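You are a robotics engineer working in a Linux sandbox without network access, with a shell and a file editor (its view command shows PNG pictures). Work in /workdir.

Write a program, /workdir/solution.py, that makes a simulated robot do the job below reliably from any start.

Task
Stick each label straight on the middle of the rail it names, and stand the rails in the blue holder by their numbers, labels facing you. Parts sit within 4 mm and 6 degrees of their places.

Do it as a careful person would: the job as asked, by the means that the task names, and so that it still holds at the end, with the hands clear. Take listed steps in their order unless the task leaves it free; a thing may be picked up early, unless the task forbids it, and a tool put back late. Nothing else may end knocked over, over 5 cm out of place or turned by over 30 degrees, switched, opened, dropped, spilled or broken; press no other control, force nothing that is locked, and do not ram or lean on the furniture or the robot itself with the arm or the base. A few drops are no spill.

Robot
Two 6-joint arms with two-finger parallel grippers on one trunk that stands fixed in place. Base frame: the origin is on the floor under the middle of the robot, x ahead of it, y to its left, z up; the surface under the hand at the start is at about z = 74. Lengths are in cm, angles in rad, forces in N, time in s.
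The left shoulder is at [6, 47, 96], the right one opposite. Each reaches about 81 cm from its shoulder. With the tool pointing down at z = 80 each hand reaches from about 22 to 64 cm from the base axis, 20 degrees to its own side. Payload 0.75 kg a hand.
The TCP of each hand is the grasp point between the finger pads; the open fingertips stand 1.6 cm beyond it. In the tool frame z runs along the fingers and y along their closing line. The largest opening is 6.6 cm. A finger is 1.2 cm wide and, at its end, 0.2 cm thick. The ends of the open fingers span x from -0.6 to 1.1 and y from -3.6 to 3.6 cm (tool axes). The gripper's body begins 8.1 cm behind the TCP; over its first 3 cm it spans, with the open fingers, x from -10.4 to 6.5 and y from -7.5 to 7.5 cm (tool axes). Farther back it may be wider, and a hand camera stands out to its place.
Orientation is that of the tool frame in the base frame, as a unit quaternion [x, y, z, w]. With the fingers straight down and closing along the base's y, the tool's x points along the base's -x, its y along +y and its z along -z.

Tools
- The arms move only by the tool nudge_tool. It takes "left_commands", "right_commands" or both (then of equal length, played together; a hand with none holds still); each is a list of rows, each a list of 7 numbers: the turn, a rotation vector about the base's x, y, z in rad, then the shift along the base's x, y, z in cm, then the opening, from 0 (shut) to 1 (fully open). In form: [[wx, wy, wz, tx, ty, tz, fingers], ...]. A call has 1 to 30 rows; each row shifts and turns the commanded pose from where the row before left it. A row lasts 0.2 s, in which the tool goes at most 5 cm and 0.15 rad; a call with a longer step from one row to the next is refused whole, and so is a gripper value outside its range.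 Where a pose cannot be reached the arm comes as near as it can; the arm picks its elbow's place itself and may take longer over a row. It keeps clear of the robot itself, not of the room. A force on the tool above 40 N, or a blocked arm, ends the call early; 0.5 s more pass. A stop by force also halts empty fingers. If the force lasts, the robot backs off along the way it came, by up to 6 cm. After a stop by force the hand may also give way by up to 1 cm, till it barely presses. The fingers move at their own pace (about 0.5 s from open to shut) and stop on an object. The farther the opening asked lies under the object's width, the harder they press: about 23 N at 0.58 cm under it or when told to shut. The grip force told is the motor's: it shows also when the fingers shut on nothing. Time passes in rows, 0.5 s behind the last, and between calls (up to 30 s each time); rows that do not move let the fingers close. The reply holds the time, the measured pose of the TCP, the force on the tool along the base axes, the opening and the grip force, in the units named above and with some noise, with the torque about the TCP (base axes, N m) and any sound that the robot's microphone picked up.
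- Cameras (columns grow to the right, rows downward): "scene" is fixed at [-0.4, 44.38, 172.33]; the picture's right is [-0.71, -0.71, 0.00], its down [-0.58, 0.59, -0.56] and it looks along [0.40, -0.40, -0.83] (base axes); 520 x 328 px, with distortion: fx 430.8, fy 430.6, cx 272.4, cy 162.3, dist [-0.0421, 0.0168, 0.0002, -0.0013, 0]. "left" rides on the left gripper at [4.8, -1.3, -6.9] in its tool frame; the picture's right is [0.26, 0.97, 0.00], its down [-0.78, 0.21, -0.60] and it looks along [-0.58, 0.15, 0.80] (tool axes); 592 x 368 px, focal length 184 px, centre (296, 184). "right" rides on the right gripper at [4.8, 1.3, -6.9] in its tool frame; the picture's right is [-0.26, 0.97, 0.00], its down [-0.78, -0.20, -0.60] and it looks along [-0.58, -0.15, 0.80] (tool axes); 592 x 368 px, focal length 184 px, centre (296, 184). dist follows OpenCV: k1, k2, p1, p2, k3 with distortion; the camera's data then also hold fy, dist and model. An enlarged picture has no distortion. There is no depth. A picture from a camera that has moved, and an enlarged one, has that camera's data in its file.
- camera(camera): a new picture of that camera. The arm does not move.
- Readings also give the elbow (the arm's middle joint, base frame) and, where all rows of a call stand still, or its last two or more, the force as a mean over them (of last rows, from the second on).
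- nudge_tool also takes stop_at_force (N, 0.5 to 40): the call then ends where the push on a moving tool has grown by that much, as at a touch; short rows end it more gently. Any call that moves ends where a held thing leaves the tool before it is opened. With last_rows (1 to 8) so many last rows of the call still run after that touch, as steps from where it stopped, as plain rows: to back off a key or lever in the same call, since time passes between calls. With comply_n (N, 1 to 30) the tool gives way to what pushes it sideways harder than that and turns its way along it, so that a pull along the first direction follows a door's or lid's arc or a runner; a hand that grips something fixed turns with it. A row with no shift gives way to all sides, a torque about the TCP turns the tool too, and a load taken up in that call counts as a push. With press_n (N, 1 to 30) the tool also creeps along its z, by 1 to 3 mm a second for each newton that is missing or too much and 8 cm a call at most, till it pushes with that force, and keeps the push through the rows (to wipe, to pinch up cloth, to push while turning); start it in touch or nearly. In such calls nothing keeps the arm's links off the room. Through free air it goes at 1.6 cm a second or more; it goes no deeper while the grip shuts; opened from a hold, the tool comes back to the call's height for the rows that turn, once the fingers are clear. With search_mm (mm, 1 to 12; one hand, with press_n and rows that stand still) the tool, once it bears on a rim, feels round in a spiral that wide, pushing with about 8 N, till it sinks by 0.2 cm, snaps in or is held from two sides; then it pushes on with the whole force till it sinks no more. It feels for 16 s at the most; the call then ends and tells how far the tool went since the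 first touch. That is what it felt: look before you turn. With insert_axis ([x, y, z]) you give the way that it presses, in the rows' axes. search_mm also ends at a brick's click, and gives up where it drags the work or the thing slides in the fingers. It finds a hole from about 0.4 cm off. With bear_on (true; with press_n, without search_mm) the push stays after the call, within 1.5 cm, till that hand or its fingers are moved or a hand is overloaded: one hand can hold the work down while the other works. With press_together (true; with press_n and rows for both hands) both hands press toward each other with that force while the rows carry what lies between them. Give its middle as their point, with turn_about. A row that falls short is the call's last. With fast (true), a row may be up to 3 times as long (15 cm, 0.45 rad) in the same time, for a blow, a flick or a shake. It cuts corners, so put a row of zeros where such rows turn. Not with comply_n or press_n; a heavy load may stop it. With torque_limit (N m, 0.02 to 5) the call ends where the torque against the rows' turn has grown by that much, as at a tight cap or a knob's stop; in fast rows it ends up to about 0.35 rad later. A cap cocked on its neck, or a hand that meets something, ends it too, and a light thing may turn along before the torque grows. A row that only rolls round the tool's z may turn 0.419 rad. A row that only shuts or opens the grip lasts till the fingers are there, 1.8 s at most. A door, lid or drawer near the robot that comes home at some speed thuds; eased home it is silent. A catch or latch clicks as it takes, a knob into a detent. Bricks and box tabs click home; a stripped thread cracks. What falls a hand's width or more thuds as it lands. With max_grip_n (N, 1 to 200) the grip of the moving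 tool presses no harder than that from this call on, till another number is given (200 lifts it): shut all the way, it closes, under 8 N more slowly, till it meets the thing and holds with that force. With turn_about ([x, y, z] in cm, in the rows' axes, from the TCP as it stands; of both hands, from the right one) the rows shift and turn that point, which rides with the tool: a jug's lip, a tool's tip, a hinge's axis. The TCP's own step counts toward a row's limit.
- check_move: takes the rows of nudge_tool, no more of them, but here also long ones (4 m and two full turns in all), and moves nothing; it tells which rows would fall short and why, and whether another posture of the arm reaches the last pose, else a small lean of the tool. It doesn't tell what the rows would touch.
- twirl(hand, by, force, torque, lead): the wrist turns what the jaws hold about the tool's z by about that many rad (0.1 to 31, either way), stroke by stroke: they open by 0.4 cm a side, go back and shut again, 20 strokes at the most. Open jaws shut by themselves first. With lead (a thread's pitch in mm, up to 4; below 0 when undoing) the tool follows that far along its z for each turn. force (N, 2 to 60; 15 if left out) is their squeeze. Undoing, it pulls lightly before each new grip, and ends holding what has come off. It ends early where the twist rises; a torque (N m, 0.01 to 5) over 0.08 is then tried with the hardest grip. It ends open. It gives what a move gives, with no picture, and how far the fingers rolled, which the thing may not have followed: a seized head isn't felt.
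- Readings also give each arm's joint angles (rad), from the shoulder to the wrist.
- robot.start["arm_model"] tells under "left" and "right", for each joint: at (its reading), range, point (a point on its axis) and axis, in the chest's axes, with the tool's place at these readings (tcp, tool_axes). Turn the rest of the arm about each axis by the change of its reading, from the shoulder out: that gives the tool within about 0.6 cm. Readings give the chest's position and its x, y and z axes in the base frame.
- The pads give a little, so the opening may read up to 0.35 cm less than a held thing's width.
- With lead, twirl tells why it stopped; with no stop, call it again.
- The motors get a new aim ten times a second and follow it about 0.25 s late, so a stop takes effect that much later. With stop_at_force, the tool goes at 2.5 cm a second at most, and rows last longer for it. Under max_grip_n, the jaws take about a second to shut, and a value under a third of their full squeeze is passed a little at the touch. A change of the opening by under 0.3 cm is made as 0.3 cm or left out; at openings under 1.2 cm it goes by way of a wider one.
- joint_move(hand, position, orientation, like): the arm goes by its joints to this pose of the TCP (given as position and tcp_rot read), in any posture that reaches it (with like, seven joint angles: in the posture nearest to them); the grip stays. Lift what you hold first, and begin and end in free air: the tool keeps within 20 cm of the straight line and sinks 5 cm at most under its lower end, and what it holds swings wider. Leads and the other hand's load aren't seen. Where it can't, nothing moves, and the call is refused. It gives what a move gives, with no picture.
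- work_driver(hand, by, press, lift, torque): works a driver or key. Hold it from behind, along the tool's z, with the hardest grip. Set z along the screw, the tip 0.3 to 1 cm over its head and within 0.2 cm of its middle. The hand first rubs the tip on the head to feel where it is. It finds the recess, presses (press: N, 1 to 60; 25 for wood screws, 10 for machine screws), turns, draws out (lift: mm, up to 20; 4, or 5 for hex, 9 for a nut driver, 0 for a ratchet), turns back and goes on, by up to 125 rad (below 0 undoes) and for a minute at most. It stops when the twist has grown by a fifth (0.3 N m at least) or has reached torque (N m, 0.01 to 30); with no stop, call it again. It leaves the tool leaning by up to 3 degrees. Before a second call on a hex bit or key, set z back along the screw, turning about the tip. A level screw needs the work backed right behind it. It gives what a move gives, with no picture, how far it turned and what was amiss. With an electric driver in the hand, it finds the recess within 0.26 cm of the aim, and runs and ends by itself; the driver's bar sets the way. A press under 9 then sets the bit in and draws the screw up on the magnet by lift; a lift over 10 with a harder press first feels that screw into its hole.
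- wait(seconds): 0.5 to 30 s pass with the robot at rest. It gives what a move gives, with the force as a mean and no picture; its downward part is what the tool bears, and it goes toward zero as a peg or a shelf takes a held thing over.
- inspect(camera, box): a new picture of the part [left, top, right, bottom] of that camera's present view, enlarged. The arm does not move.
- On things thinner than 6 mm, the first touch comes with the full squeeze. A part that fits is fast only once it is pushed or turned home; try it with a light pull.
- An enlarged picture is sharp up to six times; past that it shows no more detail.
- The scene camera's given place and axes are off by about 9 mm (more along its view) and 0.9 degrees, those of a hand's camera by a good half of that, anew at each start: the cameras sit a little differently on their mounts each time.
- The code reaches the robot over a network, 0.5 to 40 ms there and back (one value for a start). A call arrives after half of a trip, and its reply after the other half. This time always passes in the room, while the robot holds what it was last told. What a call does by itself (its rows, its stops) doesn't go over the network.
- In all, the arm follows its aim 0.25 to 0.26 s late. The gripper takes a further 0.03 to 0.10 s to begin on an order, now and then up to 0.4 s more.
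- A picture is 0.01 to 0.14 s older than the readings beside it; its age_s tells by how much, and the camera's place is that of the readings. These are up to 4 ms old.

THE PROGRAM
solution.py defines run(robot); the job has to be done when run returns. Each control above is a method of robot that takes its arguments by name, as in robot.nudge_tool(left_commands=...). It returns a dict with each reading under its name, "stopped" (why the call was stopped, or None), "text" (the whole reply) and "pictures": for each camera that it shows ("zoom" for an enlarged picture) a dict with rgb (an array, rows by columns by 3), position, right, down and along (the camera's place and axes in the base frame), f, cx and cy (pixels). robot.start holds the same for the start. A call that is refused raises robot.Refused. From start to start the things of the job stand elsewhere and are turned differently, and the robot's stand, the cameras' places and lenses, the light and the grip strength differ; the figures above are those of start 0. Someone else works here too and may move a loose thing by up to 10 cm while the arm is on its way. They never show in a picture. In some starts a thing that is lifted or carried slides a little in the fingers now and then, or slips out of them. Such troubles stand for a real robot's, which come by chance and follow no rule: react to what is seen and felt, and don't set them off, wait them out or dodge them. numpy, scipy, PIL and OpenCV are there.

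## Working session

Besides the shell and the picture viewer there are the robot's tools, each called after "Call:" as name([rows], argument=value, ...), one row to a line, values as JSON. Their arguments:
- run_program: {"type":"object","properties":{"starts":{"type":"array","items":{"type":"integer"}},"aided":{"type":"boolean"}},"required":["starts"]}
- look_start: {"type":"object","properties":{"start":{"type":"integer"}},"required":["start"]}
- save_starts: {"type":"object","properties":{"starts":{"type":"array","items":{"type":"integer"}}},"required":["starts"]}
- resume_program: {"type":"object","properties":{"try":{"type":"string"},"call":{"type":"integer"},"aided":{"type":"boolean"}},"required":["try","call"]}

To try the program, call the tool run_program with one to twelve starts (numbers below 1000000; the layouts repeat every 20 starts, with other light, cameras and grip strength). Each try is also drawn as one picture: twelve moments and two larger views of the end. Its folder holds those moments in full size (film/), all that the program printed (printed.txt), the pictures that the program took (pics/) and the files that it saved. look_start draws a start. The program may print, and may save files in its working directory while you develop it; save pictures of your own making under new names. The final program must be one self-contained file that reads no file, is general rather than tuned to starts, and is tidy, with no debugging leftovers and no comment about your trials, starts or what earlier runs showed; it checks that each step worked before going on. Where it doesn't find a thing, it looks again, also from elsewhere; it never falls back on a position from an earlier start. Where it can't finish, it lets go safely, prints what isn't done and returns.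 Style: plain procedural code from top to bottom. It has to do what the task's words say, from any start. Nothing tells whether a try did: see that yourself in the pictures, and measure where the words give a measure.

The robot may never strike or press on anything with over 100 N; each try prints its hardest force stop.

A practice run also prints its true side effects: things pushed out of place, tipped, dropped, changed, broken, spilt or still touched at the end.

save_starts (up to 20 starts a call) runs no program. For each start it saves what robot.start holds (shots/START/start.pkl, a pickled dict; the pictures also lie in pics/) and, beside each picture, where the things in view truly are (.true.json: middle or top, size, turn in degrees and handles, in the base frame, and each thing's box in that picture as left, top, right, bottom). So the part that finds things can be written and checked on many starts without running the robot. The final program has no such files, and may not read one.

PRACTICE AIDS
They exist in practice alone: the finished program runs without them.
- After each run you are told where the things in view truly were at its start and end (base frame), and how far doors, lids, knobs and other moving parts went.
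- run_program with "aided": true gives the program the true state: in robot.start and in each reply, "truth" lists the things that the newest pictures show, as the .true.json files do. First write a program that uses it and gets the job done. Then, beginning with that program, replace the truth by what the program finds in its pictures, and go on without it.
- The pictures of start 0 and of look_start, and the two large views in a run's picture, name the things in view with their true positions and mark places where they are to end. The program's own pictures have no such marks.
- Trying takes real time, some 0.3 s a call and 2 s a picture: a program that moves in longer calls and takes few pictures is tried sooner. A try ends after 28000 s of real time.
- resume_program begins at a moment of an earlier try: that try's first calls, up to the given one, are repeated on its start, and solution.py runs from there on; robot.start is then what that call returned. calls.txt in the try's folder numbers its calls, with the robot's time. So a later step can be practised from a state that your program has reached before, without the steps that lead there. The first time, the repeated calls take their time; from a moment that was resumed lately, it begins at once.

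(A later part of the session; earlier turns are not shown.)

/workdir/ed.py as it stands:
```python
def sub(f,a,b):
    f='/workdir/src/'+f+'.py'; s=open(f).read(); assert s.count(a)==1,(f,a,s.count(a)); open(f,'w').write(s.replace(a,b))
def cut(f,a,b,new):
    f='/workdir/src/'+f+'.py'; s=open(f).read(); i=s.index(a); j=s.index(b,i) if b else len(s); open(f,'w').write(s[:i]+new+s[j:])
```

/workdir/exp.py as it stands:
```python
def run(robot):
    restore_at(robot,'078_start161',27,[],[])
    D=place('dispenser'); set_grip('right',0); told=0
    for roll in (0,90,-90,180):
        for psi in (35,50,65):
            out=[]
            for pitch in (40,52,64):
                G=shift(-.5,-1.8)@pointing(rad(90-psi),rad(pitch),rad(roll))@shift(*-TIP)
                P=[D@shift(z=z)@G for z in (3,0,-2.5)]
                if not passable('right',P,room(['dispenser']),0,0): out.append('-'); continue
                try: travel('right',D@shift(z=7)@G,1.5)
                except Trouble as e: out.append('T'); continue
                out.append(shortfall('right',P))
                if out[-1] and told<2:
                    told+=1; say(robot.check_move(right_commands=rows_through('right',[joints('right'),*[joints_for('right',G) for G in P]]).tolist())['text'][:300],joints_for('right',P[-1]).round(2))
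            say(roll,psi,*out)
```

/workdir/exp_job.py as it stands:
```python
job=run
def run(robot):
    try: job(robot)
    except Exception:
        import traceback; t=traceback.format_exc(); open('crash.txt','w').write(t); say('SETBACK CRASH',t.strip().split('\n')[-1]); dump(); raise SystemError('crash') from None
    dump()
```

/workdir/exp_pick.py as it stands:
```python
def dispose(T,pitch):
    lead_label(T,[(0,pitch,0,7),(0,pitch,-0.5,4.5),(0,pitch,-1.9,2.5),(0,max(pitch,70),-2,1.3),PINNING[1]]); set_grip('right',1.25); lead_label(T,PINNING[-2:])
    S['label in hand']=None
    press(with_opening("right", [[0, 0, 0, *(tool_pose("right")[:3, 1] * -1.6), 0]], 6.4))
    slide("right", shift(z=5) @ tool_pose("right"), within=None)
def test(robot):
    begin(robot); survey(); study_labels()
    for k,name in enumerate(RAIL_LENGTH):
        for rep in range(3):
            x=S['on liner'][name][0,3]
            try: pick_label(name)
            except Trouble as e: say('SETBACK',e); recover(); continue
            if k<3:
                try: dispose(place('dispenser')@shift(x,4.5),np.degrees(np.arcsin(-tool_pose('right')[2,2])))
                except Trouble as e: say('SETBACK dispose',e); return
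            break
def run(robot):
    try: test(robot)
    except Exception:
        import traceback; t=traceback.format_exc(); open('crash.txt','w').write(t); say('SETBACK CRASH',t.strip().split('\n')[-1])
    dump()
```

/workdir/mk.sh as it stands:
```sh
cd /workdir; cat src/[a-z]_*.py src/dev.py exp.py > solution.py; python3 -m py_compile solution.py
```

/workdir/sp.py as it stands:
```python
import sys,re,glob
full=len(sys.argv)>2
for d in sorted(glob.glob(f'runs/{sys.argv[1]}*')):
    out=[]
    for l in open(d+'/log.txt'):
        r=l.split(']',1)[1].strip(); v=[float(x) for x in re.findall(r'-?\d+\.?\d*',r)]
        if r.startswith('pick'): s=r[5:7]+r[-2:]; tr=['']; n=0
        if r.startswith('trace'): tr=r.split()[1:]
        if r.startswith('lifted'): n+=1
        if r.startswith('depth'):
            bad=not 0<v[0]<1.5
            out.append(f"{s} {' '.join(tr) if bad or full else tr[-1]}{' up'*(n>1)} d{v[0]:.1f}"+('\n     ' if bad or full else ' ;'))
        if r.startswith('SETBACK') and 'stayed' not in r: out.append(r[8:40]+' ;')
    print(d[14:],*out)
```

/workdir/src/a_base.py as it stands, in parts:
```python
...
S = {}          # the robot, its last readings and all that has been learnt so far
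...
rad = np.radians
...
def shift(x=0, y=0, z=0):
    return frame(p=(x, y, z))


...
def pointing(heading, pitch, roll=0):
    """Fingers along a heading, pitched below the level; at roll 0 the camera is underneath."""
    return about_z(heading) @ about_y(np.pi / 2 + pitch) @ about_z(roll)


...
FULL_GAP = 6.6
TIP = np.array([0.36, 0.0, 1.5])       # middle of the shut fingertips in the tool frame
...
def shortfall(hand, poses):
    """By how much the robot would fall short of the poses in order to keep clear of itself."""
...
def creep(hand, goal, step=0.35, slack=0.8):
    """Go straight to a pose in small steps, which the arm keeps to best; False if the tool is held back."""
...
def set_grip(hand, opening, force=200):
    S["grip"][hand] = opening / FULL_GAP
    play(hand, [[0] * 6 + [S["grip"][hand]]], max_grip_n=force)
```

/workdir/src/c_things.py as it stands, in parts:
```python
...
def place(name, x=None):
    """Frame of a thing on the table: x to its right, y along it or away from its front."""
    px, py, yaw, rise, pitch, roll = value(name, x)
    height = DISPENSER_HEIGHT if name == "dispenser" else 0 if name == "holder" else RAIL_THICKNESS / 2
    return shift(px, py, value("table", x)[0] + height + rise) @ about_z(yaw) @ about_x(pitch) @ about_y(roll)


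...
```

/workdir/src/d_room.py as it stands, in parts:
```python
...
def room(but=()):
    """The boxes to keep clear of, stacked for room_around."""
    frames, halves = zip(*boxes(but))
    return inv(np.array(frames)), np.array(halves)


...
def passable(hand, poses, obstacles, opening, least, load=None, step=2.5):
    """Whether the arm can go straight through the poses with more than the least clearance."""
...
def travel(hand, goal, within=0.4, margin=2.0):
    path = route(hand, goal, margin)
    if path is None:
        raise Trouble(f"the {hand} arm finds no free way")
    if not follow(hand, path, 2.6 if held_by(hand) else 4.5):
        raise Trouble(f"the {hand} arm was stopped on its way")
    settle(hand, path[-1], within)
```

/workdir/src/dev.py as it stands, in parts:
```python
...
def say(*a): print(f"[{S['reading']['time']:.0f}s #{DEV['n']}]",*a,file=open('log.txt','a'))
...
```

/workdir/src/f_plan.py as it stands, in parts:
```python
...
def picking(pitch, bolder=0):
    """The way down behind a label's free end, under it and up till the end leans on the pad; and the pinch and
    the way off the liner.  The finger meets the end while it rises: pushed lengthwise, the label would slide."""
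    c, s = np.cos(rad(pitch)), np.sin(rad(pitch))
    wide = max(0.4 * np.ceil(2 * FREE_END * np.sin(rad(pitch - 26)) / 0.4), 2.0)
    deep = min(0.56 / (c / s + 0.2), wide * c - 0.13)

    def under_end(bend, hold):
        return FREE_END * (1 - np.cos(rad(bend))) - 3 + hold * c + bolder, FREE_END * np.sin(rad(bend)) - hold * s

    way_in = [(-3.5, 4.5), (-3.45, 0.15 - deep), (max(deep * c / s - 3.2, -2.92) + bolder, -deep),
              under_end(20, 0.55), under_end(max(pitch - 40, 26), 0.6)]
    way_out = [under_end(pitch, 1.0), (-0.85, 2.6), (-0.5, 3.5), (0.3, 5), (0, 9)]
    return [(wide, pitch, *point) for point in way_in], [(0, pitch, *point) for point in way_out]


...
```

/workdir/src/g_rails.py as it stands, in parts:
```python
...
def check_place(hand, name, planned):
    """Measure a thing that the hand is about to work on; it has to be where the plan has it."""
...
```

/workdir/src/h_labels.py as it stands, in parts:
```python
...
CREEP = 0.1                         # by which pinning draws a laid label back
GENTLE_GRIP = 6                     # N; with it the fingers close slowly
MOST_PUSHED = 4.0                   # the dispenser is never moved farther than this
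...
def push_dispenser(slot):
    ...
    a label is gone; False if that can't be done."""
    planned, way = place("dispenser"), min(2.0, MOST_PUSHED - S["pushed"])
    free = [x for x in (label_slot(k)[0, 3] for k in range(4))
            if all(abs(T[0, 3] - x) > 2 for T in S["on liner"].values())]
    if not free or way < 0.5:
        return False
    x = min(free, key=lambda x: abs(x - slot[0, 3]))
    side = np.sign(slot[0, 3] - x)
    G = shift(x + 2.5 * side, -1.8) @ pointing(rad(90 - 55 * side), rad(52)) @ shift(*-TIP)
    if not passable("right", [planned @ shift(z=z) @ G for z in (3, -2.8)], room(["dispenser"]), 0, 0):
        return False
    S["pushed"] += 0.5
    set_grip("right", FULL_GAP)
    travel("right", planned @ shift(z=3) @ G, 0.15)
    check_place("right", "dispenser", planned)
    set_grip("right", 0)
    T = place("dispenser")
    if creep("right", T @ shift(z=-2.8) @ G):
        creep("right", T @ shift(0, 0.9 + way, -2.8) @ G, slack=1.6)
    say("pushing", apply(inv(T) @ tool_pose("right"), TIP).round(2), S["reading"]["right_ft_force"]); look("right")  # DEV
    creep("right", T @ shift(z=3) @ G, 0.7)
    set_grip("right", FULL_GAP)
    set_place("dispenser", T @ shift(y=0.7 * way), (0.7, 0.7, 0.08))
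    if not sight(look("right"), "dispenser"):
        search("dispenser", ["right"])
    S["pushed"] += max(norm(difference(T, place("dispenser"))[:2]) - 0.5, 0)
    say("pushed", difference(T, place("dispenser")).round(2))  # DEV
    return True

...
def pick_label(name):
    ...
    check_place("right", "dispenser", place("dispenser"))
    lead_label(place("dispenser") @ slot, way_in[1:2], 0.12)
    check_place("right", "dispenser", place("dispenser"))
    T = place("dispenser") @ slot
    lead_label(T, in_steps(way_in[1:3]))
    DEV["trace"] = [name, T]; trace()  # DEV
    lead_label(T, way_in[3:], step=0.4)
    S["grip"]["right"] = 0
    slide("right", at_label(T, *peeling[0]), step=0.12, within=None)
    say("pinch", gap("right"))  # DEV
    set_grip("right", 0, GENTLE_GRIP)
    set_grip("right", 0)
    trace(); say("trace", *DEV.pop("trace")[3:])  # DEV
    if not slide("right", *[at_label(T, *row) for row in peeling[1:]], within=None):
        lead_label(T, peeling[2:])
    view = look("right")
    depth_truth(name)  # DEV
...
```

```bash
cd /workdir && cat > e2.py <<'E'
from ed import *
sub('f_plan',"under_end(20, 0.55), under_end(max(pitch - 40, 26), 0.6)]","under_end(20, 0.6), under_end(30, 0.65), under_end(max(pitch - 25, 34), 0.7)]")
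sub('f_plan',"way_out = [under_end(pitch, 1.0),","way_out = [under_end(pitch, 0.9),")
sub('h_labels',"GENTLE_GRIP = 6                     # N; with it the fingers close slowly","GENTLE_GRIP = 16                    # N; with it the fingers close slowly")
sub('h_labels',"step=0.12, within=None)","step=0.4, within=None)")
cut('h_labels',"    G = shift(x + 2.5 * side, -1.8)","    say(\"pushing\"",'''    tools = [shift(x + 2.5 * side, -1.8) @ pointing(rad(90 - aside * side), rad(52), rad(roll * side)) @ shift(*-TIP)
             for aside, roll in ((55, 0), (50, -90), (65, 0), (65, -90))]
    ways = [[shift(z=3) @ G, shift(z=-2.8) @ G, shift(0, 0.9 + way, -2.8) @ G] for G in tools]
    ways = [poses for poses in ways if passable("right", planned @ poses[:2], room(["dispenser"]), 0, 0)]
    if not ways:
        return False
    S["pushed"] += 0.5
    set_grip("right", FULL_GAP)
    travel("right", planned @ ways[0][0], 0.3)
    over, before, pushed = min(ways, key=lambda poses: shortfall("right", planned @ poses))
    say("push", [shortfall("right", planned @ poses) for poses in ways])  # DEV
    travel("right", planned @ over, 0.15)
    check_place("right", "dispenser", planned)
    set_grip("right", 0)
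    T = place("dispenser")
    if creep("right", T @ before):
        creep("right", T @ pushed, slack=1.6)
''')
sub('h_labels','creep("right", T @ shift(z=3) @ G, 0.7)','creep("right", T @ over, 0.7)')
E
python3 e2.py && cp exp_pick.py exp.py && bash mk.sh && sed -n '/^def push_dispenser/,/^def go_to/p' src/h_labels.py
```

```text
def push_dispenser(slot):
    """Move a dispenser that stands too near the arm's foot back a little, pushing low on its front where
    a label is gone; False if that can't be done."""
    planned, way = place("dispenser"), min(2.0, MOST_PUSHED - S["pushed"])
    free = [x for x in (label_slot(k)[0, 3] for k in range(4))
            if all(abs(T[0, 3] - x) > 2 for T in S["on liner"].values())]
    if not free or way < 0.5:
        return False
    x = min(free, key=lambda x: abs(x - slot[0, 3]))
    side = np.sign(slot[0, 3] - x)
    tools = [shift(x + 2.5 * side, -1.8) @ pointing(rad(90 - aside * side), rad(52), rad(roll * side)) @ shift(*-TIP)
             for aside, roll in ((55, 0), (50, -90), (65, 0), (65, -90))]
    ways = [[shift(z=3) @ G, shift(z=-2.8) @ G, shift(0, 0.9 + way, -2.8) @ G] for G in tools]
    ways = [poses for poses in ways if passable("right", planned @ poses[:2], room(["dispenser"]), 0, 0)]
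    if not ways:
        return False
    S["pushed"] += 0.5
    set_grip("right", FULL_GAP)
    travel("right", planned @ ways[0][0], 0.3)
    over, before, pushed = min(ways, key=lambda poses: shortfall("right", planned @ poses))
    say("push", [shortfall("right", planned @ poses) for poses in ways])  # DEV
    travel("right", planned @ over, 0.15)
    check_place("right", "dispenser", planned)
    set_grip("right", 0)
    T = place("dispenser")
    if creep("right", T @ before):
        creep("right", T @ pushed, slack=1.6)
    say("pushing", apply(inv(T) @ tool_pose("right"), TIP).round(2), S["reading"]["right_ft_force"]); look("right")  # DEV
    creep("right", T @ over, 0.7)
    set_grip("right", FULL_GAP)
    set_place("dispenser", T @ shift(y=0.7 * way), (0.7, 0.7, 0.08))
    if not sight(look("right"), "dispenser"):
        search("dispenser", ["right"])
    S["pushed"] += max(norm(difference(T, place("dispenser"))[:2]) - 0.5, 0)
    say("pushed", difference(T, place("dispenser")).round(2))  # DEV
    return True


def go_to_label(name):
```

Call:
run_program(starts=[161], aided=true)

```text
start 161: the program ran to its end; ended at 325 s after 303 calls; force stops 0; side effects: lb label walnut is still touched; picture: runs/087_start161/film.png
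truly, at the start (base frame, cm): walnut rail middle [38.5, -2.7, 74.9], turned -75.0 degrees; walnut rail label middle [25.1, -53.8, 81.6], turned -116.0 degrees; white rail middle [42.3, 23.5, 74.9], turned 79.0 degrees; white rail label middle [30.3, -43.0, 81.6], turned -116.0 degrees; oak rail middle [32.8, 8.7, 74.9], turned -95.0 degrees; oak rail label middle [22.5, -59.2, 81.6], turned -116.0 degrees; grey rail middle [26.2, -26.7, 74.9], turned -3.0 degrees; grey rail label middle [27.7, -48.4, 81.6], turned -116.0 degrees
truly, at the end (base frame, cm): walnut rail middle [38.5, -2.7, 74.9], turned -75.0 degrees; walnut rail label middle [29.5, -56.0, 88.4], turned -120.0 degrees; white rail middle [42.3, 23.5, 74.9], turned 79.0 degrees; white rail label middle [37.8, -46.7, 81.5], turned -120.0 degrees; oak rail middle [32.8, 8.7, 74.9], turned -95.0 degrees; oak rail label middle [30.3, -63.2, 81.5], turned -120.0 degrees; grey rail middle [26.2, -26.7, 74.9], turned -3.0 degrees; grey rail label middle [36.6, -53.0, 81.5], turned -120.0 degrees; part label dispenser middle [34.1, -54.9, 77.7], turned -120.0 degrees
```

```bash
cd /workdir && python3 sp.py 087 f; grep -E "push|short|pinch|STOP" runs/087*/log.txt | cut -c1-150
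```

```text
161 gr80 -5,-58|0,0,0 22,5|0,7,0 35,34|1,10,0 94,98|4,16,0 183,119|9,19,0 d0.6
      oa75 19,-78|0,0,0 43,12|1,9,0 48,40|1,11,0 96,86|4,16,0 202,117|11,20,3 d0.7
      wh70 3,-95|0,0,0 25,21|1,6,0 43,46|1,9,0 80,75|3,14,0 159,111|7,19,0 d0.7
      wa70 -4,-95|0,0,0 36,11|1,7,0 43,33|1,9,0 69,71|3,14,0 166,108|8,19,0 d0.7
     
[107s #23] short {75: 0}
[111s #23] short {75: 0.3, 80: 0}
[120s #25] pinch 1.1
[136s #26] short {75: 2.7, 80: 1.4}
[142s #26] short {75: 3.3, 80: 1.8}
[149s #26] push [3.9, 0.5, 0, 0]
[183s #28] pushing [-0.58  1.21 -2.76] [-13.6, 8.5, 9.7]
[191s #30] pushed [-0.19  2.36 -0.01  0.    0.   -0.02]
[191s #30] short {70: 3.0, 75: 0.9, 80: 0}
[200s #30] short {70: 3.0, 75: 0.9, 80: 0}
[207s #30] push [0, 0, 0, 0]
[228s #31] pushing [-0.71  0.85 -2.78] [-12.9, 6.8, 3.1]
[236s #33] pushed [-0.23  1.98 -0.01  0.    0.   -0.06]
[236s #33] short {75: 0}
[244s #33] short {75: 0}
[254s #35] pinch 0.87
[270s #36] short {70: 0}
[277s #36] short {70: 0}
[287s #38] pinch 1.13
[304s #39] short {70: 0}
[310s #39] short {70: 0}
[321s #41] pinch 0.0
```

Call:
run_program(starts=[126,127,131,145,162,163,164,165,166,167,168,171], aided=true)

```text
start 126: the program ran to its end; ended at 230 s after 185 calls; force stops 0; side effects: lb label walnut is still touched; picture: runs/088_start126/film.png
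truly, at the start (base frame, cm): walnut rail middle [36.2, 4.8, 74.9], turned -90.0 degrees; walnut rail label middle [29.6, -52.8, 81.6], turned -85.0 degrees; white rail middle [36.4, 28.5, 74.9], turned -61.0 degrees; white rail label middle [28.5, -40.8, 81.6], turned -85.0 degrees; oak rail middle [37.9, 14.4, 74.9], turned -82.0 degrees; oak rail label middle [30.2, -58.8, 81.6], turned -85.0 degrees; grey rail middle [29.2, -8.7, 74.9], turned -91.0 degrees; grey rail label middle [29.1, -46.8, 81.6], turned -85.0 degrees; labelling leaflet middle [64.7, -21.1, 87.3], turned -89.0 degrees; ribbon box middle [75.0, 24.0, 76.5], turned -100.0 degrees
truly, at the end (base frame, cm): walnut rail middle [36.2, 4.8, 74.9], turned -90.0 degrees; walnut rail label middle [30.8, -52.9, 88.8], turned -85.0 degrees; white rail middle [36.4, 28.5, 74.9], turned -61.0 degrees; oak rail middle [37.9, 14.4, 74.9], turned -82.0 degrees; oak rail label middle [35.4, -58.2, 81.5], turned -85.0 degrees; grey rail middle [29.2, -8.7, 74.9], turned -91.0 degrees; grey rail label middle [32.7, -46.4, 81.8], turned -85.0 degrees; part label dispenser middle [33.4, -49.4, 77.7], turned -85.0 degrees

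start 127: the program ran to its end; ended at 227 s after 183 calls; force stops 0; side effects: lb label walnut is still touched; picture: runs/088_start127/film.png
truly, at the start (base frame, cm): walnut rail middle [42.7, -1.4, 74.9], turned -82.0 degrees; walnut rail label middle [47.3, -62.8, 81.6], turned -87.0 degrees; white rail middle [39.6, 23.9, 74.9], turned 5.0 degrees; white rail label middle [46.7, -50.8, 81.6], turned -87.0 degrees; oak rail middle [43.0, 7.5, 74.9], turned -90.0 degrees; oak rail label middle [47.6, -68.8, 81.6], turned -87.0 degrees; grey rail middle [32.5, -22.0, 74.9], turned 27.0 degrees; grey rail label middle [47.0, -56.8, 81.6], turned -87.0 degrees; labelling leaflet middle [76.0, -23.7, 87.3], turned -75.0 degrees
truly, at the end (base frame, cm): walnut rail middle [42.7, -1.4, 74.9], turned -82.0 degrees; walnut rail label middle [47.9, -62.3, 88.5], turned -88.0 degrees; white rail middle [39.6, 23.9, 74.9], turned 5.0 degrees; white rail label middle [50.3, -50.7, 81.7], turned -88.0 degrees; oak rail middle [43.0, 7.5, 74.9], turned -90.0 degrees; oak rail label middle [51.4, -68.9, 81.5], turned -87.0 degrees; grey rail middle [32.5, -22.0, 74.9], turned 27.0 degrees; grey rail label middle [52.4, -56.6, 81.5], turned -88.0 degrees; part label dispenser middle [51.3, -59.6, 77.7], turned -88.0 degrees; label roll box middle [83.0, -69.0, 77.5], turned -85.0 degrees

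start 131: the program ran to its end; ended at 329 s after 305 calls; force stops 0; side effects: lb label walnut is still touched; picture: runs/088_start131/film.png
truly, at the start (base frame, cm): walnut rail middle [32.2, -9.0, 74.9], turned -81.0 degrees; walnut rail label middle [31.0, -59.3, 81.6], turned -56.0 degrees; white rail middle [43.7, 18.5, 74.9], turned -44.0 degrees; white rail label middle [24.3, -49.3, 81.6], turned -56.0 degrees; oak rail middle [34.2, 1.4, 74.9], turned -100.0 degrees; oak rail label middle [34.3, -64.3, 81.6], turned -56.0 degrees; grey rail middle [27.2, -31.7, 74.9], turned -27.0 degrees; grey rail label middle [27.7, -54.3, 81.6], turned -56.0 degrees; labelling leaflet middle [69.2, -27.3, 87.3], turned -87.0 degrees; part label dispenser middle [32.8, -54.5, 77.7], turned -56.0 degrees
truly, at the end (base frame, cm): walnut rail middle [32.2, -9.0, 74.9], turned -81.0 degrees; walnut rail label middle [33.8, -56.2, 89.1], turned -67.0 degrees; white rail middle [43.7, 18.5, 74.9], turned -44.0 degrees; white rail label middle [33.2, -43.7, 81.5], turned -67.0 degrees; oak rail middle [34.2, 1.4, 74.9], turned -100.0 degrees; oak rail label middle [39.6, -60.7, 81.5], turned -68.0 degrees; grey rail middle [27.2, -31.7, 74.9], turned -27.0 degrees; grey rail label middle [35.8, -49.2, 81.5], turned -67.0 degrees; part label dispenser middle [36.0, -52.3, 77.7], turned -67.0 degrees

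start 145: the program ran to its end; ended at 230 s after 182 calls; force stops 0; side effects: lb label walnut is still touched; picture: runs/088_start145/film.png
truly, at the start (base frame, cm): walnut rail middle [29.4, 9.4, 74.9], turned -88.0 degrees; walnut rail label middle [29.9, -47.3, 81.6], turned -83.0 degrees; white rail middle [42.6, 31.5, 74.9], turned -116.0 degrees; white rail label middle [28.5, -35.3, 81.6], turned -83.0 degrees; oak rail middle [23.7, 17.0, 74.9], turned -91.0 degrees; oak rail label middle [30.6, -53.2, 81.6], turned -83.0 degrees; grey rail middle [26.9, -15.7, 74.9], turned -60.0 degrees; grey rail label middle [29.2, -41.3, 81.6], turned -83.0 degrees; labelling leaflet middle [65.6, -10.5, 87.3], turned -80.0 degrees; part label dispenser middle [33.6, -43.8, 77.7], turned -83.0 degrees
truly, at the end (base frame, cm): walnut rail middle [29.4, 9.4, 74.9], turned -88.0 degrees; walnut rail label middle [30.6, -47.3, 88.6], turned -83.0 degrees; white rail middle [42.6, 31.5, 74.9], turned -116.0 degrees; oak rail middle [23.7, 17.0, 74.9], turned -91.0 degrees; oak rail label middle [36.0, -52.4, 81.5], turned -84.0 degrees; grey rail middle [26.9, -15.7, 74.9], turned -60.0 degrees; grey rail label middle [33.8, -40.5, 81.5], turned -84.0 degrees; part label dispenser middle [33.6, -43.8, 77.7], turned -83.0 degrees

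start 162: the program ran to its end; ended at 238 s after 190 calls; force stops 0; side effects: lb label walnut is still touched; picture: runs/088_start162/film.png
truly, at the start (base frame, cm): walnut rail middle [41.0, -0.6, 74.9], turned 93.0 degrees; walnut rail label middle [46.7, -60.6, 81.6], turned -82.0 degrees; white rail middle [43.7, 20.8, 74.9], turned -125.0 degrees; white rail label middle [45.0, -48.8, 81.6], turned -82.0 degrees; oak rail middle [36.8, 8.1, 74.9], turned -89.0 degrees; oak rail label middle [47.5, -66.6, 81.6], turned -82.0 degrees; grey rail middle [29.0, -24.1, 74.9], turned -93.0 degrees; grey rail label middle [45.8, -54.7, 81.6], turned -82.0 degrees
truly, at the end (base frame, cm): walnut rail middle [41.0, -0.6, 74.9], turned 93.0 degrees; walnut rail label middle [47.6, -60.4, 88.8], turned -82.0 degrees; white rail middle [43.7, 20.8, 74.9], turned -125.0 degrees; white rail label middle [48.8, -48.2, 81.5], turned -81.0 degrees; oak rail middle [36.8, 8.1, 74.9], turned -89.0 degrees; oak rail label middle [52.1, -65.8, 81.5], turned -81.0 degrees; grey rail middle [29.0, -24.1, 74.9], turned -93.0 degrees; grey rail label middle [51.9, -54.0, 81.5], turned -79.0 degrees; part label dispenser middle [50.4, -57.1, 77.7], turned -82.0 degrees; label roll box middle [78.0, -69.0, 77.5], turned -85.0 degrees; labelling leaflet middle [71.9, -30.6, 87.3], turned -88.0 degrees

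start 163: the program ran to its end; ended at 232 s after 177 calls; force stops 0; side effects: lb label walnut is still touched; picture: runs/088_start163/film.png
truly, at the start (base frame, cm): walnut rail middle [43.4, -1.5, 74.9], turned -97.0 degrees; walnut rail label middle [35.6, -46.2, 81.6], turned -67.0 degrees; white rail middle [51.2, 17.5, 74.9], turned -88.0 degrees; white rail label middle [31.0, -35.1, 81.6], turned -67.0 degrees; oak rail middle [38.2, 8.6, 74.9], turned -89.0 degrees; oak rail label middle [37.9, -51.8, 81.6], turned -67.0 degrees; grey rail middle [36.5, -17.1, 74.9], turned 59.0 degrees; grey rail label middle [33.3, -40.7, 81.6], turned -67.0 degrees; part label dispenser middle [38.3, -41.9, 77.7], turned -67.0 degrees
truly, at the end (base frame, cm): walnut rail middle [43.4, -1.5, 74.9], turned -97.0 degrees; walnut rail label middle [36.5, -46.0, 89.0], turned -68.0 degrees; white rail middle [51.2, 17.5, 74.9], turned -88.0 degrees; oak rail middle [38.2, 8.6, 74.9], turned -89.0 degrees; oak rail label middle [43.1, -49.6, 81.5], turned -68.0 degrees; grey rail label middle [38.7, -38.5, 81.5], turned -67.0 degrees; part label dispenser middle [38.3, -41.9, 77.7], turned -68.0 degrees; labelling leaflet middle [71.6, -32.8, 87.3], turned -82.0 degrees

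start 164: the program ran to its end; ended at 245 s after 201 calls; force stops 0; side effects: lb label walnut is still touched; picture: runs/088_start164/film.png
truly, at the start (base frame, cm): walnut rail middle [30.3, 8.8, 74.9], turned -97.0 degrees; walnut rail label middle [30.9, -50.4, 81.6], turned -96.0 degrees; white rail middle [34.3, 30.3, 74.9], turned -111.0 degrees; white rail label middle [32.2, -38.5, 81.6], turned -96.0 degrees; oak rail middle [31.5, 18.7, 74.9], turned -83.0 degrees; oak rail label middle [30.2, -56.4, 81.6], turned -96.0 degrees; grey rail middle [25.9, -14.2, 74.9], turned -102.0 degrees; grey rail label middle [31.5, -44.4, 81.6], turned -96.0 degrees; labelling leaflet middle [66.7, -17.1, 87.3], turned -91.0 degrees
truly, at the end (base frame, cm): walnut rail middle [30.3, 8.8, 74.9], turned -97.0 degrees; walnut rail label middle [32.8, -50.7, 88.6], turned -97.0 degrees; white rail middle [34.3, 30.3, 74.9], turned -111.0 degrees; white rail label middle [37.1, -38.8, 81.5], turned -96.0 degrees; oak rail middle [31.5, 18.7, 74.9], turned -83.0 degrees; oak rail label middle [35.7, -57.0, 81.5], turned -96.0 degrees; grey rail middle [25.9, -14.2, 74.9], turned -102.0 degrees; grey rail label middle [35.9, -44.8, 81.5], turned -97.0 degrees; part label dispenser middle [35.3, -47.9, 77.7], turned -97.0 degrees; label roll box middle [73.0, -59.0, 77.5], turned -85.0 degrees

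start 165: the program ran to its end; ended at 228 s after 182 calls; force stops 0; side effects: lb label walnut is still touched; picture: runs/088_start165/film.png
truly, at the start (base frame, cm): walnut rail middle [29.4, 9.4, 74.9], turned -88.0 degrees; walnut rail label middle [29.9, -47.3, 81.6], turned -83.0 degrees; white rail middle [42.6, 31.5, 74.9], turned -116.0 degrees; white rail label middle [28.5, -35.3, 81.6], turned -83.0 degrees; oak rail middle [23.7, 17.0, 74.9], turned -91.0 degrees; oak rail label middle [30.6, -53.2, 81.6], turned -83.0 degrees; grey rail middle [26.9, -15.7, 74.9], turned -60.0 degrees; grey rail label middle [29.2, -41.3, 81.6], turned -83.0 degrees; labelling leaflet middle [65.6, -10.5, 87.3], turned -80.0 degrees; part label dispenser middle [33.6, -43.8, 77.7], turned -83.0 degrees
truly, at the end (base frame, cm): walnut rail middle [29.4, 9.4, 74.9], turned -88.0 degrees; walnut rail label middle [30.8, -47.5, 88.2], turned -84.0 degrees; white rail middle [42.6, 31.5, 74.9], turned -116.0 degrees; white rail label middle [33.7, -34.9, 81.5], turned -84.0 degrees; oak rail middle [23.7, 17.0, 74.9], turned -91.0 degrees; oak rail label middle [35.9, -52.6, 81.5], turned -84.0 degrees; grey rail middle [26.9, -15.7, 74.9], turned -60.0 degrees; grey rail label middle [34.4, -40.6, 81.5], turned -84.0 degrees; part label dispenser middle [33.6, -43.8, 77.7], turned -83.0 degrees

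start 166: the program ran to its end; ended at 226 s after 180 calls; force stops 0; side effects: lb label walnut is still touched; picture: runs/088_start166/film.png
truly, at the start (base frame, cm): walnut rail middle [36.2, 4.9, 74.9], turned -90.0 degrees; walnut rail label middle [29.7, -52.8, 81.6], turned -85.0 degrees; white rail middle [36.4, 28.5, 74.9], turned -61.0 degrees; white rail label middle [28.6, -40.8, 81.6], turned -85.0 degrees; oak rail middle [37.9, 14.4, 74.9], turned -82.0 degrees; oak rail label middle [30.2, -58.8, 81.6], turned -85.0 degrees; grey rail middle [29.2, -8.7, 74.9], turned -91.0 degrees; grey rail label middle [29.1, -46.8, 81.6], turned -85.0 degrees; labelling leaflet middle [64.7, -21.0, 87.3], turned -89.0 degrees
truly, at the end (base frame, cm): walnut rail middle [36.2, 4.9, 74.9], turned -90.0 degrees; walnut rail label middle [30.0, -52.8, 89.1], turned -85.0 degrees; white rail middle [36.4, 28.5, 74.9], turned -61.0 degrees; white rail label middle [33.8, -40.4, 81.5], turned -85.0 degrees; oak rail middle [37.9, 14.4, 74.9], turned -82.0 degrees; oak rail label middle [34.5, -58.4, 81.5], turned -84.0 degrees; grey rail middle [29.2, -8.7, 74.9], turned -91.0 degrees; grey rail label middle [34.3, -46.3, 81.5], turned -86.0 degrees; part label dispenser middle [33.5, -49.4, 77.7], turned -85.0 degrees

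start 167: the program ran to its end; ended at 234 s after 185 calls; force stops 0; side effects: lb label walnut is still touched; picture: runs/088_start167/film.png
truly, at the start (base frame, cm): walnut rail middle [42.7, -1.4, 74.9], turned -82.0 degrees; walnut rail label middle [47.3, -62.8, 81.6], turned -87.0 degrees; white rail middle [39.6, 23.9, 74.9], turned 5.0 degrees; white rail label middle [46.7, -50.8, 81.6], turned -87.0 degrees; oak rail middle [43.0, 7.5, 74.9], turned -90.0 degrees; oak rail label middle [47.6, -68.8, 81.6], turned -87.0 degrees; grey rail middle [32.5, -22.0, 74.9], turned 27.0 degrees; grey rail label middle [47.0, -56.8, 81.6], turned -87.0 degrees
truly, at the end (base frame, cm): walnut rail middle [42.7, -1.4, 74.9], turned -82.0 degrees; walnut rail label middle [48.3, -62.4, 88.2], turned -87.0 degrees; white rail middle [39.6, 23.9, 74.9], turned 5.0 degrees; white rail label middle [50.3, -50.6, 81.5], turned -87.0 degrees; oak rail middle [43.0, 7.5, 74.9], turned -90.0 degrees; oak rail label middle [51.7, -68.5, 81.5], turned -88.0 degrees; grey rail middle [32.5, -22.0, 74.9], turned 27.0 degrees; grey rail label middle [52.5, -56.5, 81.5], turned -86.0 degrees; part label dispenser middle [51.4, -59.6, 77.7], turned -87.0 degrees; label roll box middle [83.0, -69.0, 77.5], turned -85.0 degrees

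start 168: the program ran to its end; ended at 229 s after 181 calls; force stops 0; side effects: lb label walnut is still touched; picture: runs/088_start168/film.png
truly, at the start (base frame, cm): walnut rail middle [42.6, 8.3, 74.9], turned -90.0 degrees; walnut rail label middle [37.1, -51.6, 81.6], turned -83.0 degrees; white rail middle [45.6, 32.9, 74.9], turned 18.0 degrees; white rail label middle [35.7, -39.7, 81.6], turned -83.0 degrees; oak rail middle [39.8, 15.8, 74.9], turned -88.0 degrees; oak rail label middle [37.8, -57.6, 81.6], turned -83.0 degrees; grey rail middle [29.9, -17.4, 74.9], turned 168.0 degrees; grey rail label middle [36.4, -45.7, 81.6], turned -83.0 degrees; labelling leaflet middle [73.3, -12.9, 87.3], turned -92.0 degrees; part label dispenser middle [40.9, -48.2, 77.7], turned -83.0 degrees
truly, at the end (base frame, cm): walnut rail middle [42.6, 8.3, 74.9], turned -90.0 degrees; walnut rail label middle [38.0, -51.7, 88.4], turned -84.0 degrees; white rail middle [45.6, 32.9, 74.9], turned 18.0 degrees; white rail label middle [39.5, -39.4, 81.5], turned -83.0 degrees; oak rail middle [39.8, 15.8, 74.9], turned -88.0 degrees; oak rail label middle [42.3, -57.1, 81.5], turned -83.0 degrees; grey rail middle [29.9, -17.4, 74.9], turned 168.0 degrees; grey rail label middle [41.7, -45.1, 81.5], turned -84.0 degrees; part label dispenser middle [40.8, -48.2, 77.7], turned -84.0 degrees; label roll box middle [78.0, -59.0, 77.5], turned -85.0 degrees

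start 171: the program ran to its end; ended at 329 s after 308 calls; force stops 0; side effects: lb label walnut is still touched; picture: runs/088_start171/film.png
truly, at the start (base frame, cm): walnut rail middle [32.2, -9.0, 74.9], turned -81.0 degrees; walnut rail label middle [31.0, -59.3, 81.6], turned -56.0 degrees; white rail middle [43.7, 18.5, 74.9], turned -44.0 degrees; white rail label middle [24.3, -49.3, 81.6], turned -56.0 degrees; oak rail middle [34.2, 1.4, 74.9], turned -100.0 degrees; oak rail label middle [34.3, -64.3, 81.6], turned -56.0 degrees; grey rail middle [27.2, -31.7, 74.9], turned -27.0 degrees; grey rail label middle [27.7, -54.3, 81.6], turned -56.0 degrees; labelling leaflet middle [69.2, -27.3, 87.3], turned -87.0 degrees; part label dispenser middle [32.8, -54.5, 77.7], turned -56.0 degrees
truly, at the end (base frame, cm): walnut rail middle [32.2, -9.0, 74.9], turned -81.0 degrees; walnut rail label middle [34.1, -56.4, 88.6], turned -67.0 degrees; white rail middle [43.7, 18.5, 74.9], turned -44.0 degrees; white rail label middle [33.2, -43.5, 81.5], turned -67.0 degrees; oak rail middle [34.2, 1.4, 74.9], turned -100.0 degrees; oak rail label middle [40.8, -60.3, 81.5], turned -66.0 degrees; grey rail middle [27.2, -31.7, 74.9], turned -27.0 degrees; grey rail label middle [35.6, -49.2, 81.5], turned -63.0 degrees; part label dispenser middle [35.9, -52.2, 77.7], turned -66.0 degrees
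```

```bash
cd /workdir && python3 sp.py 088; grep -E "STOP" runs/088*/log.txt | cut -c1-170
```

```text
126 gr75 181,113|7,19,0 d0.6 ; oa65 173,109|6,21,9 d1.1 ; wh75 177,118|9,19,1 d0.6 ; wa65 157,94|7,17,14 d0.6 ;
127 gr65 165,111|6,20,7 d0.7 ; oa65 151,96|6,18,2 d0.6 ; wh70 183,114|8,19,0 d0.6 ; wa65 170,107|7,19,1 d0.5 ;
131 gr65 159,93|5,18,0 d0.7 ; oa65 156,98|6,18,0 d0.5 ; wh75 198,127|8,28,25 d1.3 ; wa65 178,118|5,24,20 d1.1 ;
145 gr70 165,117|7,18,0 d0.6 ; oa65 154,96|6,18,1 d0.6 ; wh70 174,124|7,19,3 d0.5 ; wa70 166,102|7,18,1 d0.7 ;
162 gr65 193,121|9,20,6 d0.4 ; oa65 175,125|9,19,5 d0.4 ; wh70 183,124|9,19,2 d0.3 ; wa65 180,118|6,23,16 d0.8 ;
163 gr70 179,120|9,20,4 d0.8 ; oa65 153,112|6,18,1 d0.6 ; wh70 158,120|8,19,0 d0.5 ; wa65 148,116|4,24,18 d1.1 ;
164 gr70 176,112|7,24,16 d1.0 ; oa70 154,101|6,19,0 d0.6 ; wh70 157,94|6,19,0 d0.6 ; wa75 24,-64|0,4,12 57,34|2,12,40 70,50|3,15,14 125,107|10,14,14 207,138|12,2,2 d-6.3
      wa75 196,121|9,24,12 d0.7 ;
165 gr75 167,122|5,25,18 d1.2 ; oa65 161,121|6,19,1 d0.5 ; wh70 189,122|9,20,3 d0.6 ; wa70 167,112|7,18,0 d0.5 ;
166 gr70 174,115|8,21,4 d0.8 ; oa65 157,107|6,18,1 d0.7 ; wh70 166,107|7,19,0 d0.5 ; wa65 167,113|5,25,21 d1.3 ;
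167 gr65 161,100|7,18,1 d0.4 ; oa65 163,121|8,19,4 d0.3 ; wh70 172,111|7,19,0 d0.5 ; wa65 164,119|7,19,4 d0.4 ;
168 gr75 190,122|7,27,23 d1.3 ; oa65 171,113|7,20,7 d0.6 ; wh75 183,122|9,19,1 d0.4 ; wa70 175,115|8,19,2 d0.4 ;
171 gr65 152,88|5,18,1 d0.7 ; oa65 159,92|6,18,1 d0.7 ; wh75 178,112|8,20,1 d0.6 ; wa65 153,89|6,18,0 d0.6 ;
```

```bash
cd /workdir && python3 -c "
from ed import *
sub('h_labels','MOST_PUSHED = 4.0','MOST_PUSHED = 3.6')" && cp exp_job.py exp.py && bash mk.sh
```

```text
(no output)
```

Call:
run_program(starts=[120,127,129,161,162,171], aided=true)

```text
start 120: the program ran to its end; ended at 1032 s after 952 calls; force stops 0; side effects: none; picture: runs/089_start120/film.png
truly, at the start (base frame, cm): walnut rail middle [40.4, 14.3, 74.9], turned -93.0 degrees; walnut rail label middle [30.7, -40.0, 81.6], turned -115.0 degrees; white rail middle [49.1, 38.4, 74.9], turned -83.0 degrees; white rail label middle [35.8, -29.1, 81.6], turned -115.0 degrees; oak rail middle [37.3, 25.0, 74.9], turned -81.0 degrees; oak rail label middle [28.2, -45.4, 81.6], turned -115.0 degrees; grey rail middle [33.8, -11.0, 74.9], turned -5.0 degrees; grey rail label middle [33.3, -34.6, 81.6], turned -115.0 degrees; labelling leaflet middle [67.5, -6.6, 87.3], turned -85.0 degrees; part label dispenser middle [35.8, -39.0, 77.7], turned -115.0 degrees; ribbon box middle [75.0, 34.0, 76.5], turned -100.0 degrees
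truly, at the end (base frame, cm): walnut rail middle [24.6, -8.9, 74.9], turned -1.0 degrees; walnut rail label middle [24.6, -8.8, 75.8], turned -2.0 degrees; white rail middle [42.0, -4.3, 85.3], turned -91.0 degrees; white rail label middle [41.0, -4.2, 85.5], turned -91.0 degrees; oak rail middle [42.0, -11.7, 83.8], turned 90.0 degrees; oak rail label middle [41.0, -11.7, 83.6], turned -90.0 degrees; grey rail middle [42.0, -18.8, 82.3], turned 90.0 degrees; grey rail label middle [41.0, -18.8, 82.5], turned -90.0 degrees; part label dispenser middle [35.8, -39.0, 77.7], turned -115.0 degrees
Not done: the walnut rail is not in the holder.

start 127: the program ran to its end; ended at 928 s after 838 calls; force stops 0; side effects: none; picture: runs/089_start127/film.png
truly, at the start (base frame, cm): walnut rail middle [42.7, -1.4, 74.9], turned -82.0 degrees; walnut rail label middle [47.3, -62.8, 81.6], turned -87.0 degrees; white rail middle [39.6, 23.9, 74.9], turned 5.0 degrees; white rail label middle [46.7, -50.8, 81.6], turned -87.0 degrees; oak rail middle [43.0, 7.5, 74.9], turned -90.0 degrees; oak rail label middle [47.6, -68.8, 81.6], turned -87.0 degrees; grey rail middle [32.5, -22.0, 74.9], turned 27.0 degrees; grey rail label middle [47.0, -56.8, 81.6], turned -87.0 degrees; labelling leaflet middle [76.0, -23.7, 87.3], turned -75.0 degrees
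truly, at the end (base frame, cm): walnut rail middle [51.9, -12.1, 86.8], turned -90.0 degrees; walnut rail label middle [51.0, -12.1, 86.8], turned -90.0 degrees; white rail middle [51.9, -19.5, 85.3], turned -90.0 degrees; white rail label middle [51.0, -19.6, 85.3], turned -90.0 degrees; oak rail middle [51.9, -26.5, 83.8], turned -90.0 degrees; oak rail label middle [51.0, -26.5, 83.9], turned -90.0 degrees; grey rail middle [52.0, -33.9, 82.3], turned 90.0 degrees; grey rail label middle [51.0, -34.0, 82.3], turned -90.0 degrees; part label dispenser middle [51.3, -59.6, 77.7], turned -87.0 degrees

start 129: the program ran to its end; ended at 1049 s after 951 calls; force stops 0; side effects: none; picture: runs/089_start129/film.png
truly, at the start (base frame, cm): walnut rail middle [35.6, -5.7, 74.9], turned -87.0 degrees; walnut rail label middle [26.9, -59.0, 81.6], turned -107.0 degrees; white rail middle [47.4, 16.5, 74.9], turned 110.0 degrees; white rail label middle [30.4, -47.5, 81.6], turned -107.0 degrees; oak rail middle [31.7, 4.2, 74.9], turned -79.0 degrees; oak rail label middle [25.1, -64.7, 81.6], turned -107.0 degrees; grey rail middle [27.6, -31.6, 74.9], turned -37.0 degrees; grey rail label middle [28.6, -53.3, 81.6], turned -107.0 degrees; labelling leaflet middle [69.0, -22.5, 87.3], turned -94.0 degrees; part label dispenser middle [31.7, -57.3, 77.7], turned -107.0 degrees
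truly, at the end (base frame, cm): walnut rail middle [42.0, -17.3, 86.8], turned -90.0 degrees; walnut rail label middle [41.1, -17.3, 86.9], turned -90.0 degrees; white rail middle [41.9, -24.4, 85.3], turned 90.0 degrees; white rail label middle [41.0, -24.3, 85.3], turned -90.0 degrees; oak rail middle [41.9, -31.6, 83.8], turned -90.0 degrees; oak rail label middle [41.0, -31.6, 84.0], turned -90.0 degrees; grey rail middle [42.0, -38.7, 82.3], turned -90.0 degrees; grey rail label middle [41.1, -38.7, 82.4], turned -90.0 degrees; part label dispenser middle [31.8, -57.4, 77.7], turned -107.0 degrees

start 161: the program ran to its end; ended at 1680 s after 1348 calls; force stops 4, the hardest at 43 N; side effects: none; picture: runs/089_start161/film.png
truly, at the start (base frame, cm): walnut rail middle [38.5, -2.7, 74.9], turned -75.0 degrees; walnut rail label middle [25.1, -53.8, 81.6], turned -116.0 degrees; white rail middle [42.3, 23.5, 74.9], turned 79.0 degrees; white rail label middle [30.3, -43.0, 81.6], turned -116.0 degrees; oak rail middle [32.8, 8.7, 74.9], turned -95.0 degrees; oak rail label middle [22.5, -59.2, 81.6], turned -116.0 degrees; grey rail middle [26.2, -26.7, 74.9], turned -3.0 degrees; grey rail label middle [27.7, -48.4, 81.6], turned -116.0 degrees
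truly, at the end (base frame, cm): walnut rail middle [35.6, -13.7, 76.3], turned -177.0 degrees; walnut rail label middle [36.6, -16.9, 77.7], turned -177.0 degrees; white rail middle [27.9, -19.2, 74.9], turned 88.0 degrees; white rail label middle [27.9, -19.3, 75.8], turned -91.0 degrees; oak rail middle [42.0, -19.3, 83.8], turned -90.0 degrees; oak rail label middle [41.1, -19.3, 83.7], turned -90.0 degrees; grey rail middle [42.0, -26.6, 82.3], turned 90.0 degrees; grey rail label middle [41.1, -26.6, 82.2], turned -90.0 degrees; part label dispenser middle [32.3, -54.1, 77.7], turned -119.0 degrees
Not done: the white rail is not in the holder.
Not done: the walnut rail has no label.
Not done: the walnut rail is not in the holder.

start 162: the program ran to its end; ended at 950 s after 859 calls; force stops 0; side effects: none; picture: runs/089_start162/film.png
truly, at the start (base frame, cm): walnut rail middle [41.0, -0.6, 74.9], turned 93.0 degrees; walnut rail label middle [46.7, -60.6, 81.6], turned -82.0 degrees; white rail middle [43.7, 20.8, 74.9], turned -125.0 degrees; white rail label middle [45.0, -48.8, 81.6], turned -82.0 degrees; oak rail middle [36.8, 8.1, 74.9], turned -89.0 degrees; oak rail label middle [47.5, -66.6, 81.6], turned -82.0 degrees; grey rail middle [29.0, -24.1, 74.9], turned -93.0 degrees; grey rail label middle [45.8, -54.7, 81.6], turned -82.0 degrees
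truly, at the end (base frame, cm): walnut rail middle [47.0, -12.3, 86.8], turned 90.0 degrees; walnut rail label middle [46.0, -12.3, 86.7], turned -90.0 degrees; white rail middle [47.0, -19.5, 85.3], turned -90.0 degrees; white rail label middle [46.1, -19.5, 85.3], turned -90.0 degrees; oak rail middle [47.0, -26.6, 83.8], turned -90.0 degrees; oak rail label middle [46.1, -26.6, 83.7], turned -90.0 degrees; grey rail middle [47.0, -33.7, 82.3], turned -90.0 degrees; grey rail label middle [46.0, -33.6, 82.1], turned -90.0 degrees; part label dispenser middle [50.4, -57.1, 77.7], turned -82.0 degrees

start 171: the program ran to its end; ended at 1087 s after 1078 calls; force stops 0; side effects: none; picture: runs/089_start171/film.png
truly, at the start (base frame, cm): walnut rail middle [32.2, -9.0, 74.9], turned -81.0 degrees; walnut rail label middle [31.0, -59.3, 81.6], turned -56.0 degrees; white rail middle [43.7, 18.5, 74.9], turned -44.0 degrees; white rail label middle [24.3, -49.3, 81.6], turned -56.0 degrees; oak rail middle [34.2, 1.4, 74.9], turned -100.0 degrees; oak rail label middle [34.3, -64.3, 81.6], turned -56.0 degrees; grey rail middle [27.2, -31.7, 74.9], turned -27.0 degrees; grey rail label middle [27.7, -54.3, 81.6], turned -56.0 degrees; labelling leaflet middle [69.2, -27.3, 87.3], turned -87.0 degrees; part label dispenser middle [32.8, -54.5, 77.7], turned -56.0 degrees
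truly, at the end (base frame, cm): walnut rail middle [42.0, -17.3, 86.8], turned 90.0 degrees; walnut rail label middle [41.1, -17.3, 86.8], turned -90.0 degrees; white rail middle [41.9, -24.5, 85.3], turned -90.0 degrees; white rail label middle [41.0, -24.4, 85.3], turned -90.0 degrees; oak rail middle [41.9, -31.7, 83.8], turned -90.0 degrees; oak rail label middle [41.0, -31.7, 83.9], turned -90.0 degrees; grey rail middle [28.2, -15.0, 74.9], turned -180.0 degrees; grey rail label middle [24.2, -56.2, 74.0], turned -63.0 degrees; part label dispenser middle [35.8, -52.5, 77.7], turned -67.0 degrees
Not done: the grey rail has no label.
Not done: the grey rail is not in the holder.
```

```bash
cd /workdir; python3 sm4.py 089; grep -E "STOP" runs/089*/log.txt | cut -c1-170
```

```text
089_120 ND1 cR 
  #28 gre75 d0.6 a0.4 =>-0.01,0.16,-0.01 *r1 cL 
  #64 oak75 d0.8 peel a0.5 =>0.08,-0.15,0.02 *r1 cL 
  #105 whi55 d0.1 a0.0 =>-0.1,0.22,0.01 cL *l0 cL 
  #145 wal75 d1.0 a0.6 |18 12 10 peel a0.5 |9 29 peel a0.5 =>-0.02,0.05,-0.02 #186 <no way to handle walnut rail where it li>
089_127 ND0 cR 
  #28 gre65 d0.4 a0.3 =>0.07,0,0.01 *r0 cL 
  #64 oak65 d0.7 a0.3 =>-0.03,0.04,0 *r0 cL 
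  #100 whi70 d0.6 a0.3 =>0.01,-0.06,0.01 *r0 cR 
  #136 wal65 d0.7 a0.4 =>0.02,-0.04,0.01 *r0.5
089_129 ND0 cR 
  #28 gre75 d0.5 a0.4 =>-0.04,0.05,0 *r0.5 cR 
  #63 oak65 d0.7 a0.5 =>-0.02,0.1,-0 cR #85 <right arm was stopped with oak rail> cR *r0.5 cL cR 
  #113 whi70 d0.5 a0.2 =>-0.08,-0.04,0.02 cR *r0.5 cR 
  #155 wal70 d0.6 a0.4 |17 28 peel a0.3 =>0.04,0.02,0 *r0
089_161 ND3 cR 
  #28 gre80 d0.8 a0.5 =>-0.08,-0.1,0.01 *r0.5 cR 
  #73 oak80 d0.8 a0.2 =>-0.01,-0.07,-0 *r1 cL cR 
  #115 whi75 d0.8 a0.3 =>0.05,-0.04,0.02 *r1 #144 <holder is not under white rail> #172 <can't find holder> #197 <no way to handle walnut rail where it li> *r1 #210 <white rail doesn't stand in its pocket> cR *r1 unmeasured unmeasured unmeasured #236 <white rail doesn't stand in its pocket> cR 
  #246 wal80 d0.7 #256 <walnut is not where it was> peel peel peel peel peel peel peel #291 <fingers met something at label> #292 <walnut is not where it was> #292 <no way to handle walnut rail where it li>
089_162 ND0 cR 
  #28 gre65 d0.5 a0.5 =>-0.17,-0.24,-0.01 *r0.5 cR 
  #65 oak65 d0.4 a0.3 =>-0.07,-0.11,0 *r1 cL cR 
  #106 whi70 d0.5 a0.2 =>0.01,-0.05,-0 *r1 cR 
  #142 wal65 d0.5 a0.4 =>-0.03,-0.14,0.01 *r1
089_171 ND2 cR 
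  #28 gre65 d-4.9 a0.5 #40 <grey label is not in fingers> cL 
  #45 oak65 d0.7 a0.5 |27 28 peel a0.4 |14 28 peel a0.4 =>-0.03,0.09,-0 cL *r1 #106 <no way to handle white rail where it lie> 
  #106 wal65 d0.6 a0.4 =>0.03,0.06,-0 cR *r0 cR #153 <grey label doesn't stand out from dispen> cL 
  #164 whi75 d0.6 a0.5 =>-0.13,0.08,-0.02 cL *r0 cR #211 <grey label doesn't stand out from dispen>
runs/089_start129/log.txt:[466s #85] STOP row 3 (right hand): the held thing left the tool; the commanded pose is no [ 28.4 -24.3  80.7] 0.0 follow<slide<haul<carry<advan
runs/089_start161/log.txt:[1373s #241] STOP row 1 (right hand): 43 N (the re [ 30.8 -18.2  77.7] 5.45 follow<settle<slide<put_down<carry<advance
runs/089_start161/log.txt:[1375s #241] STOP row 2 (right hand): 42 N (the re [ 30.8 -18.1  77.7] 5.45 follow<slide<put_down<carry<advance<work
runs/089_start161/log.txt:[1595s #271] STOP row 1 (right hand): the held thing left the tool; the commanded pose is no [ 34.7 -13.6  78.7] 0.0 follow<slide<lead_label<lay
runs/089_start161/log.txt:[1654s #291] STOP row 1 (right hand): 42 N (the re [ 33.  -21.3  78.9] 0.0 follow<slide<lead_label<lay_label<stick_label<advance
```

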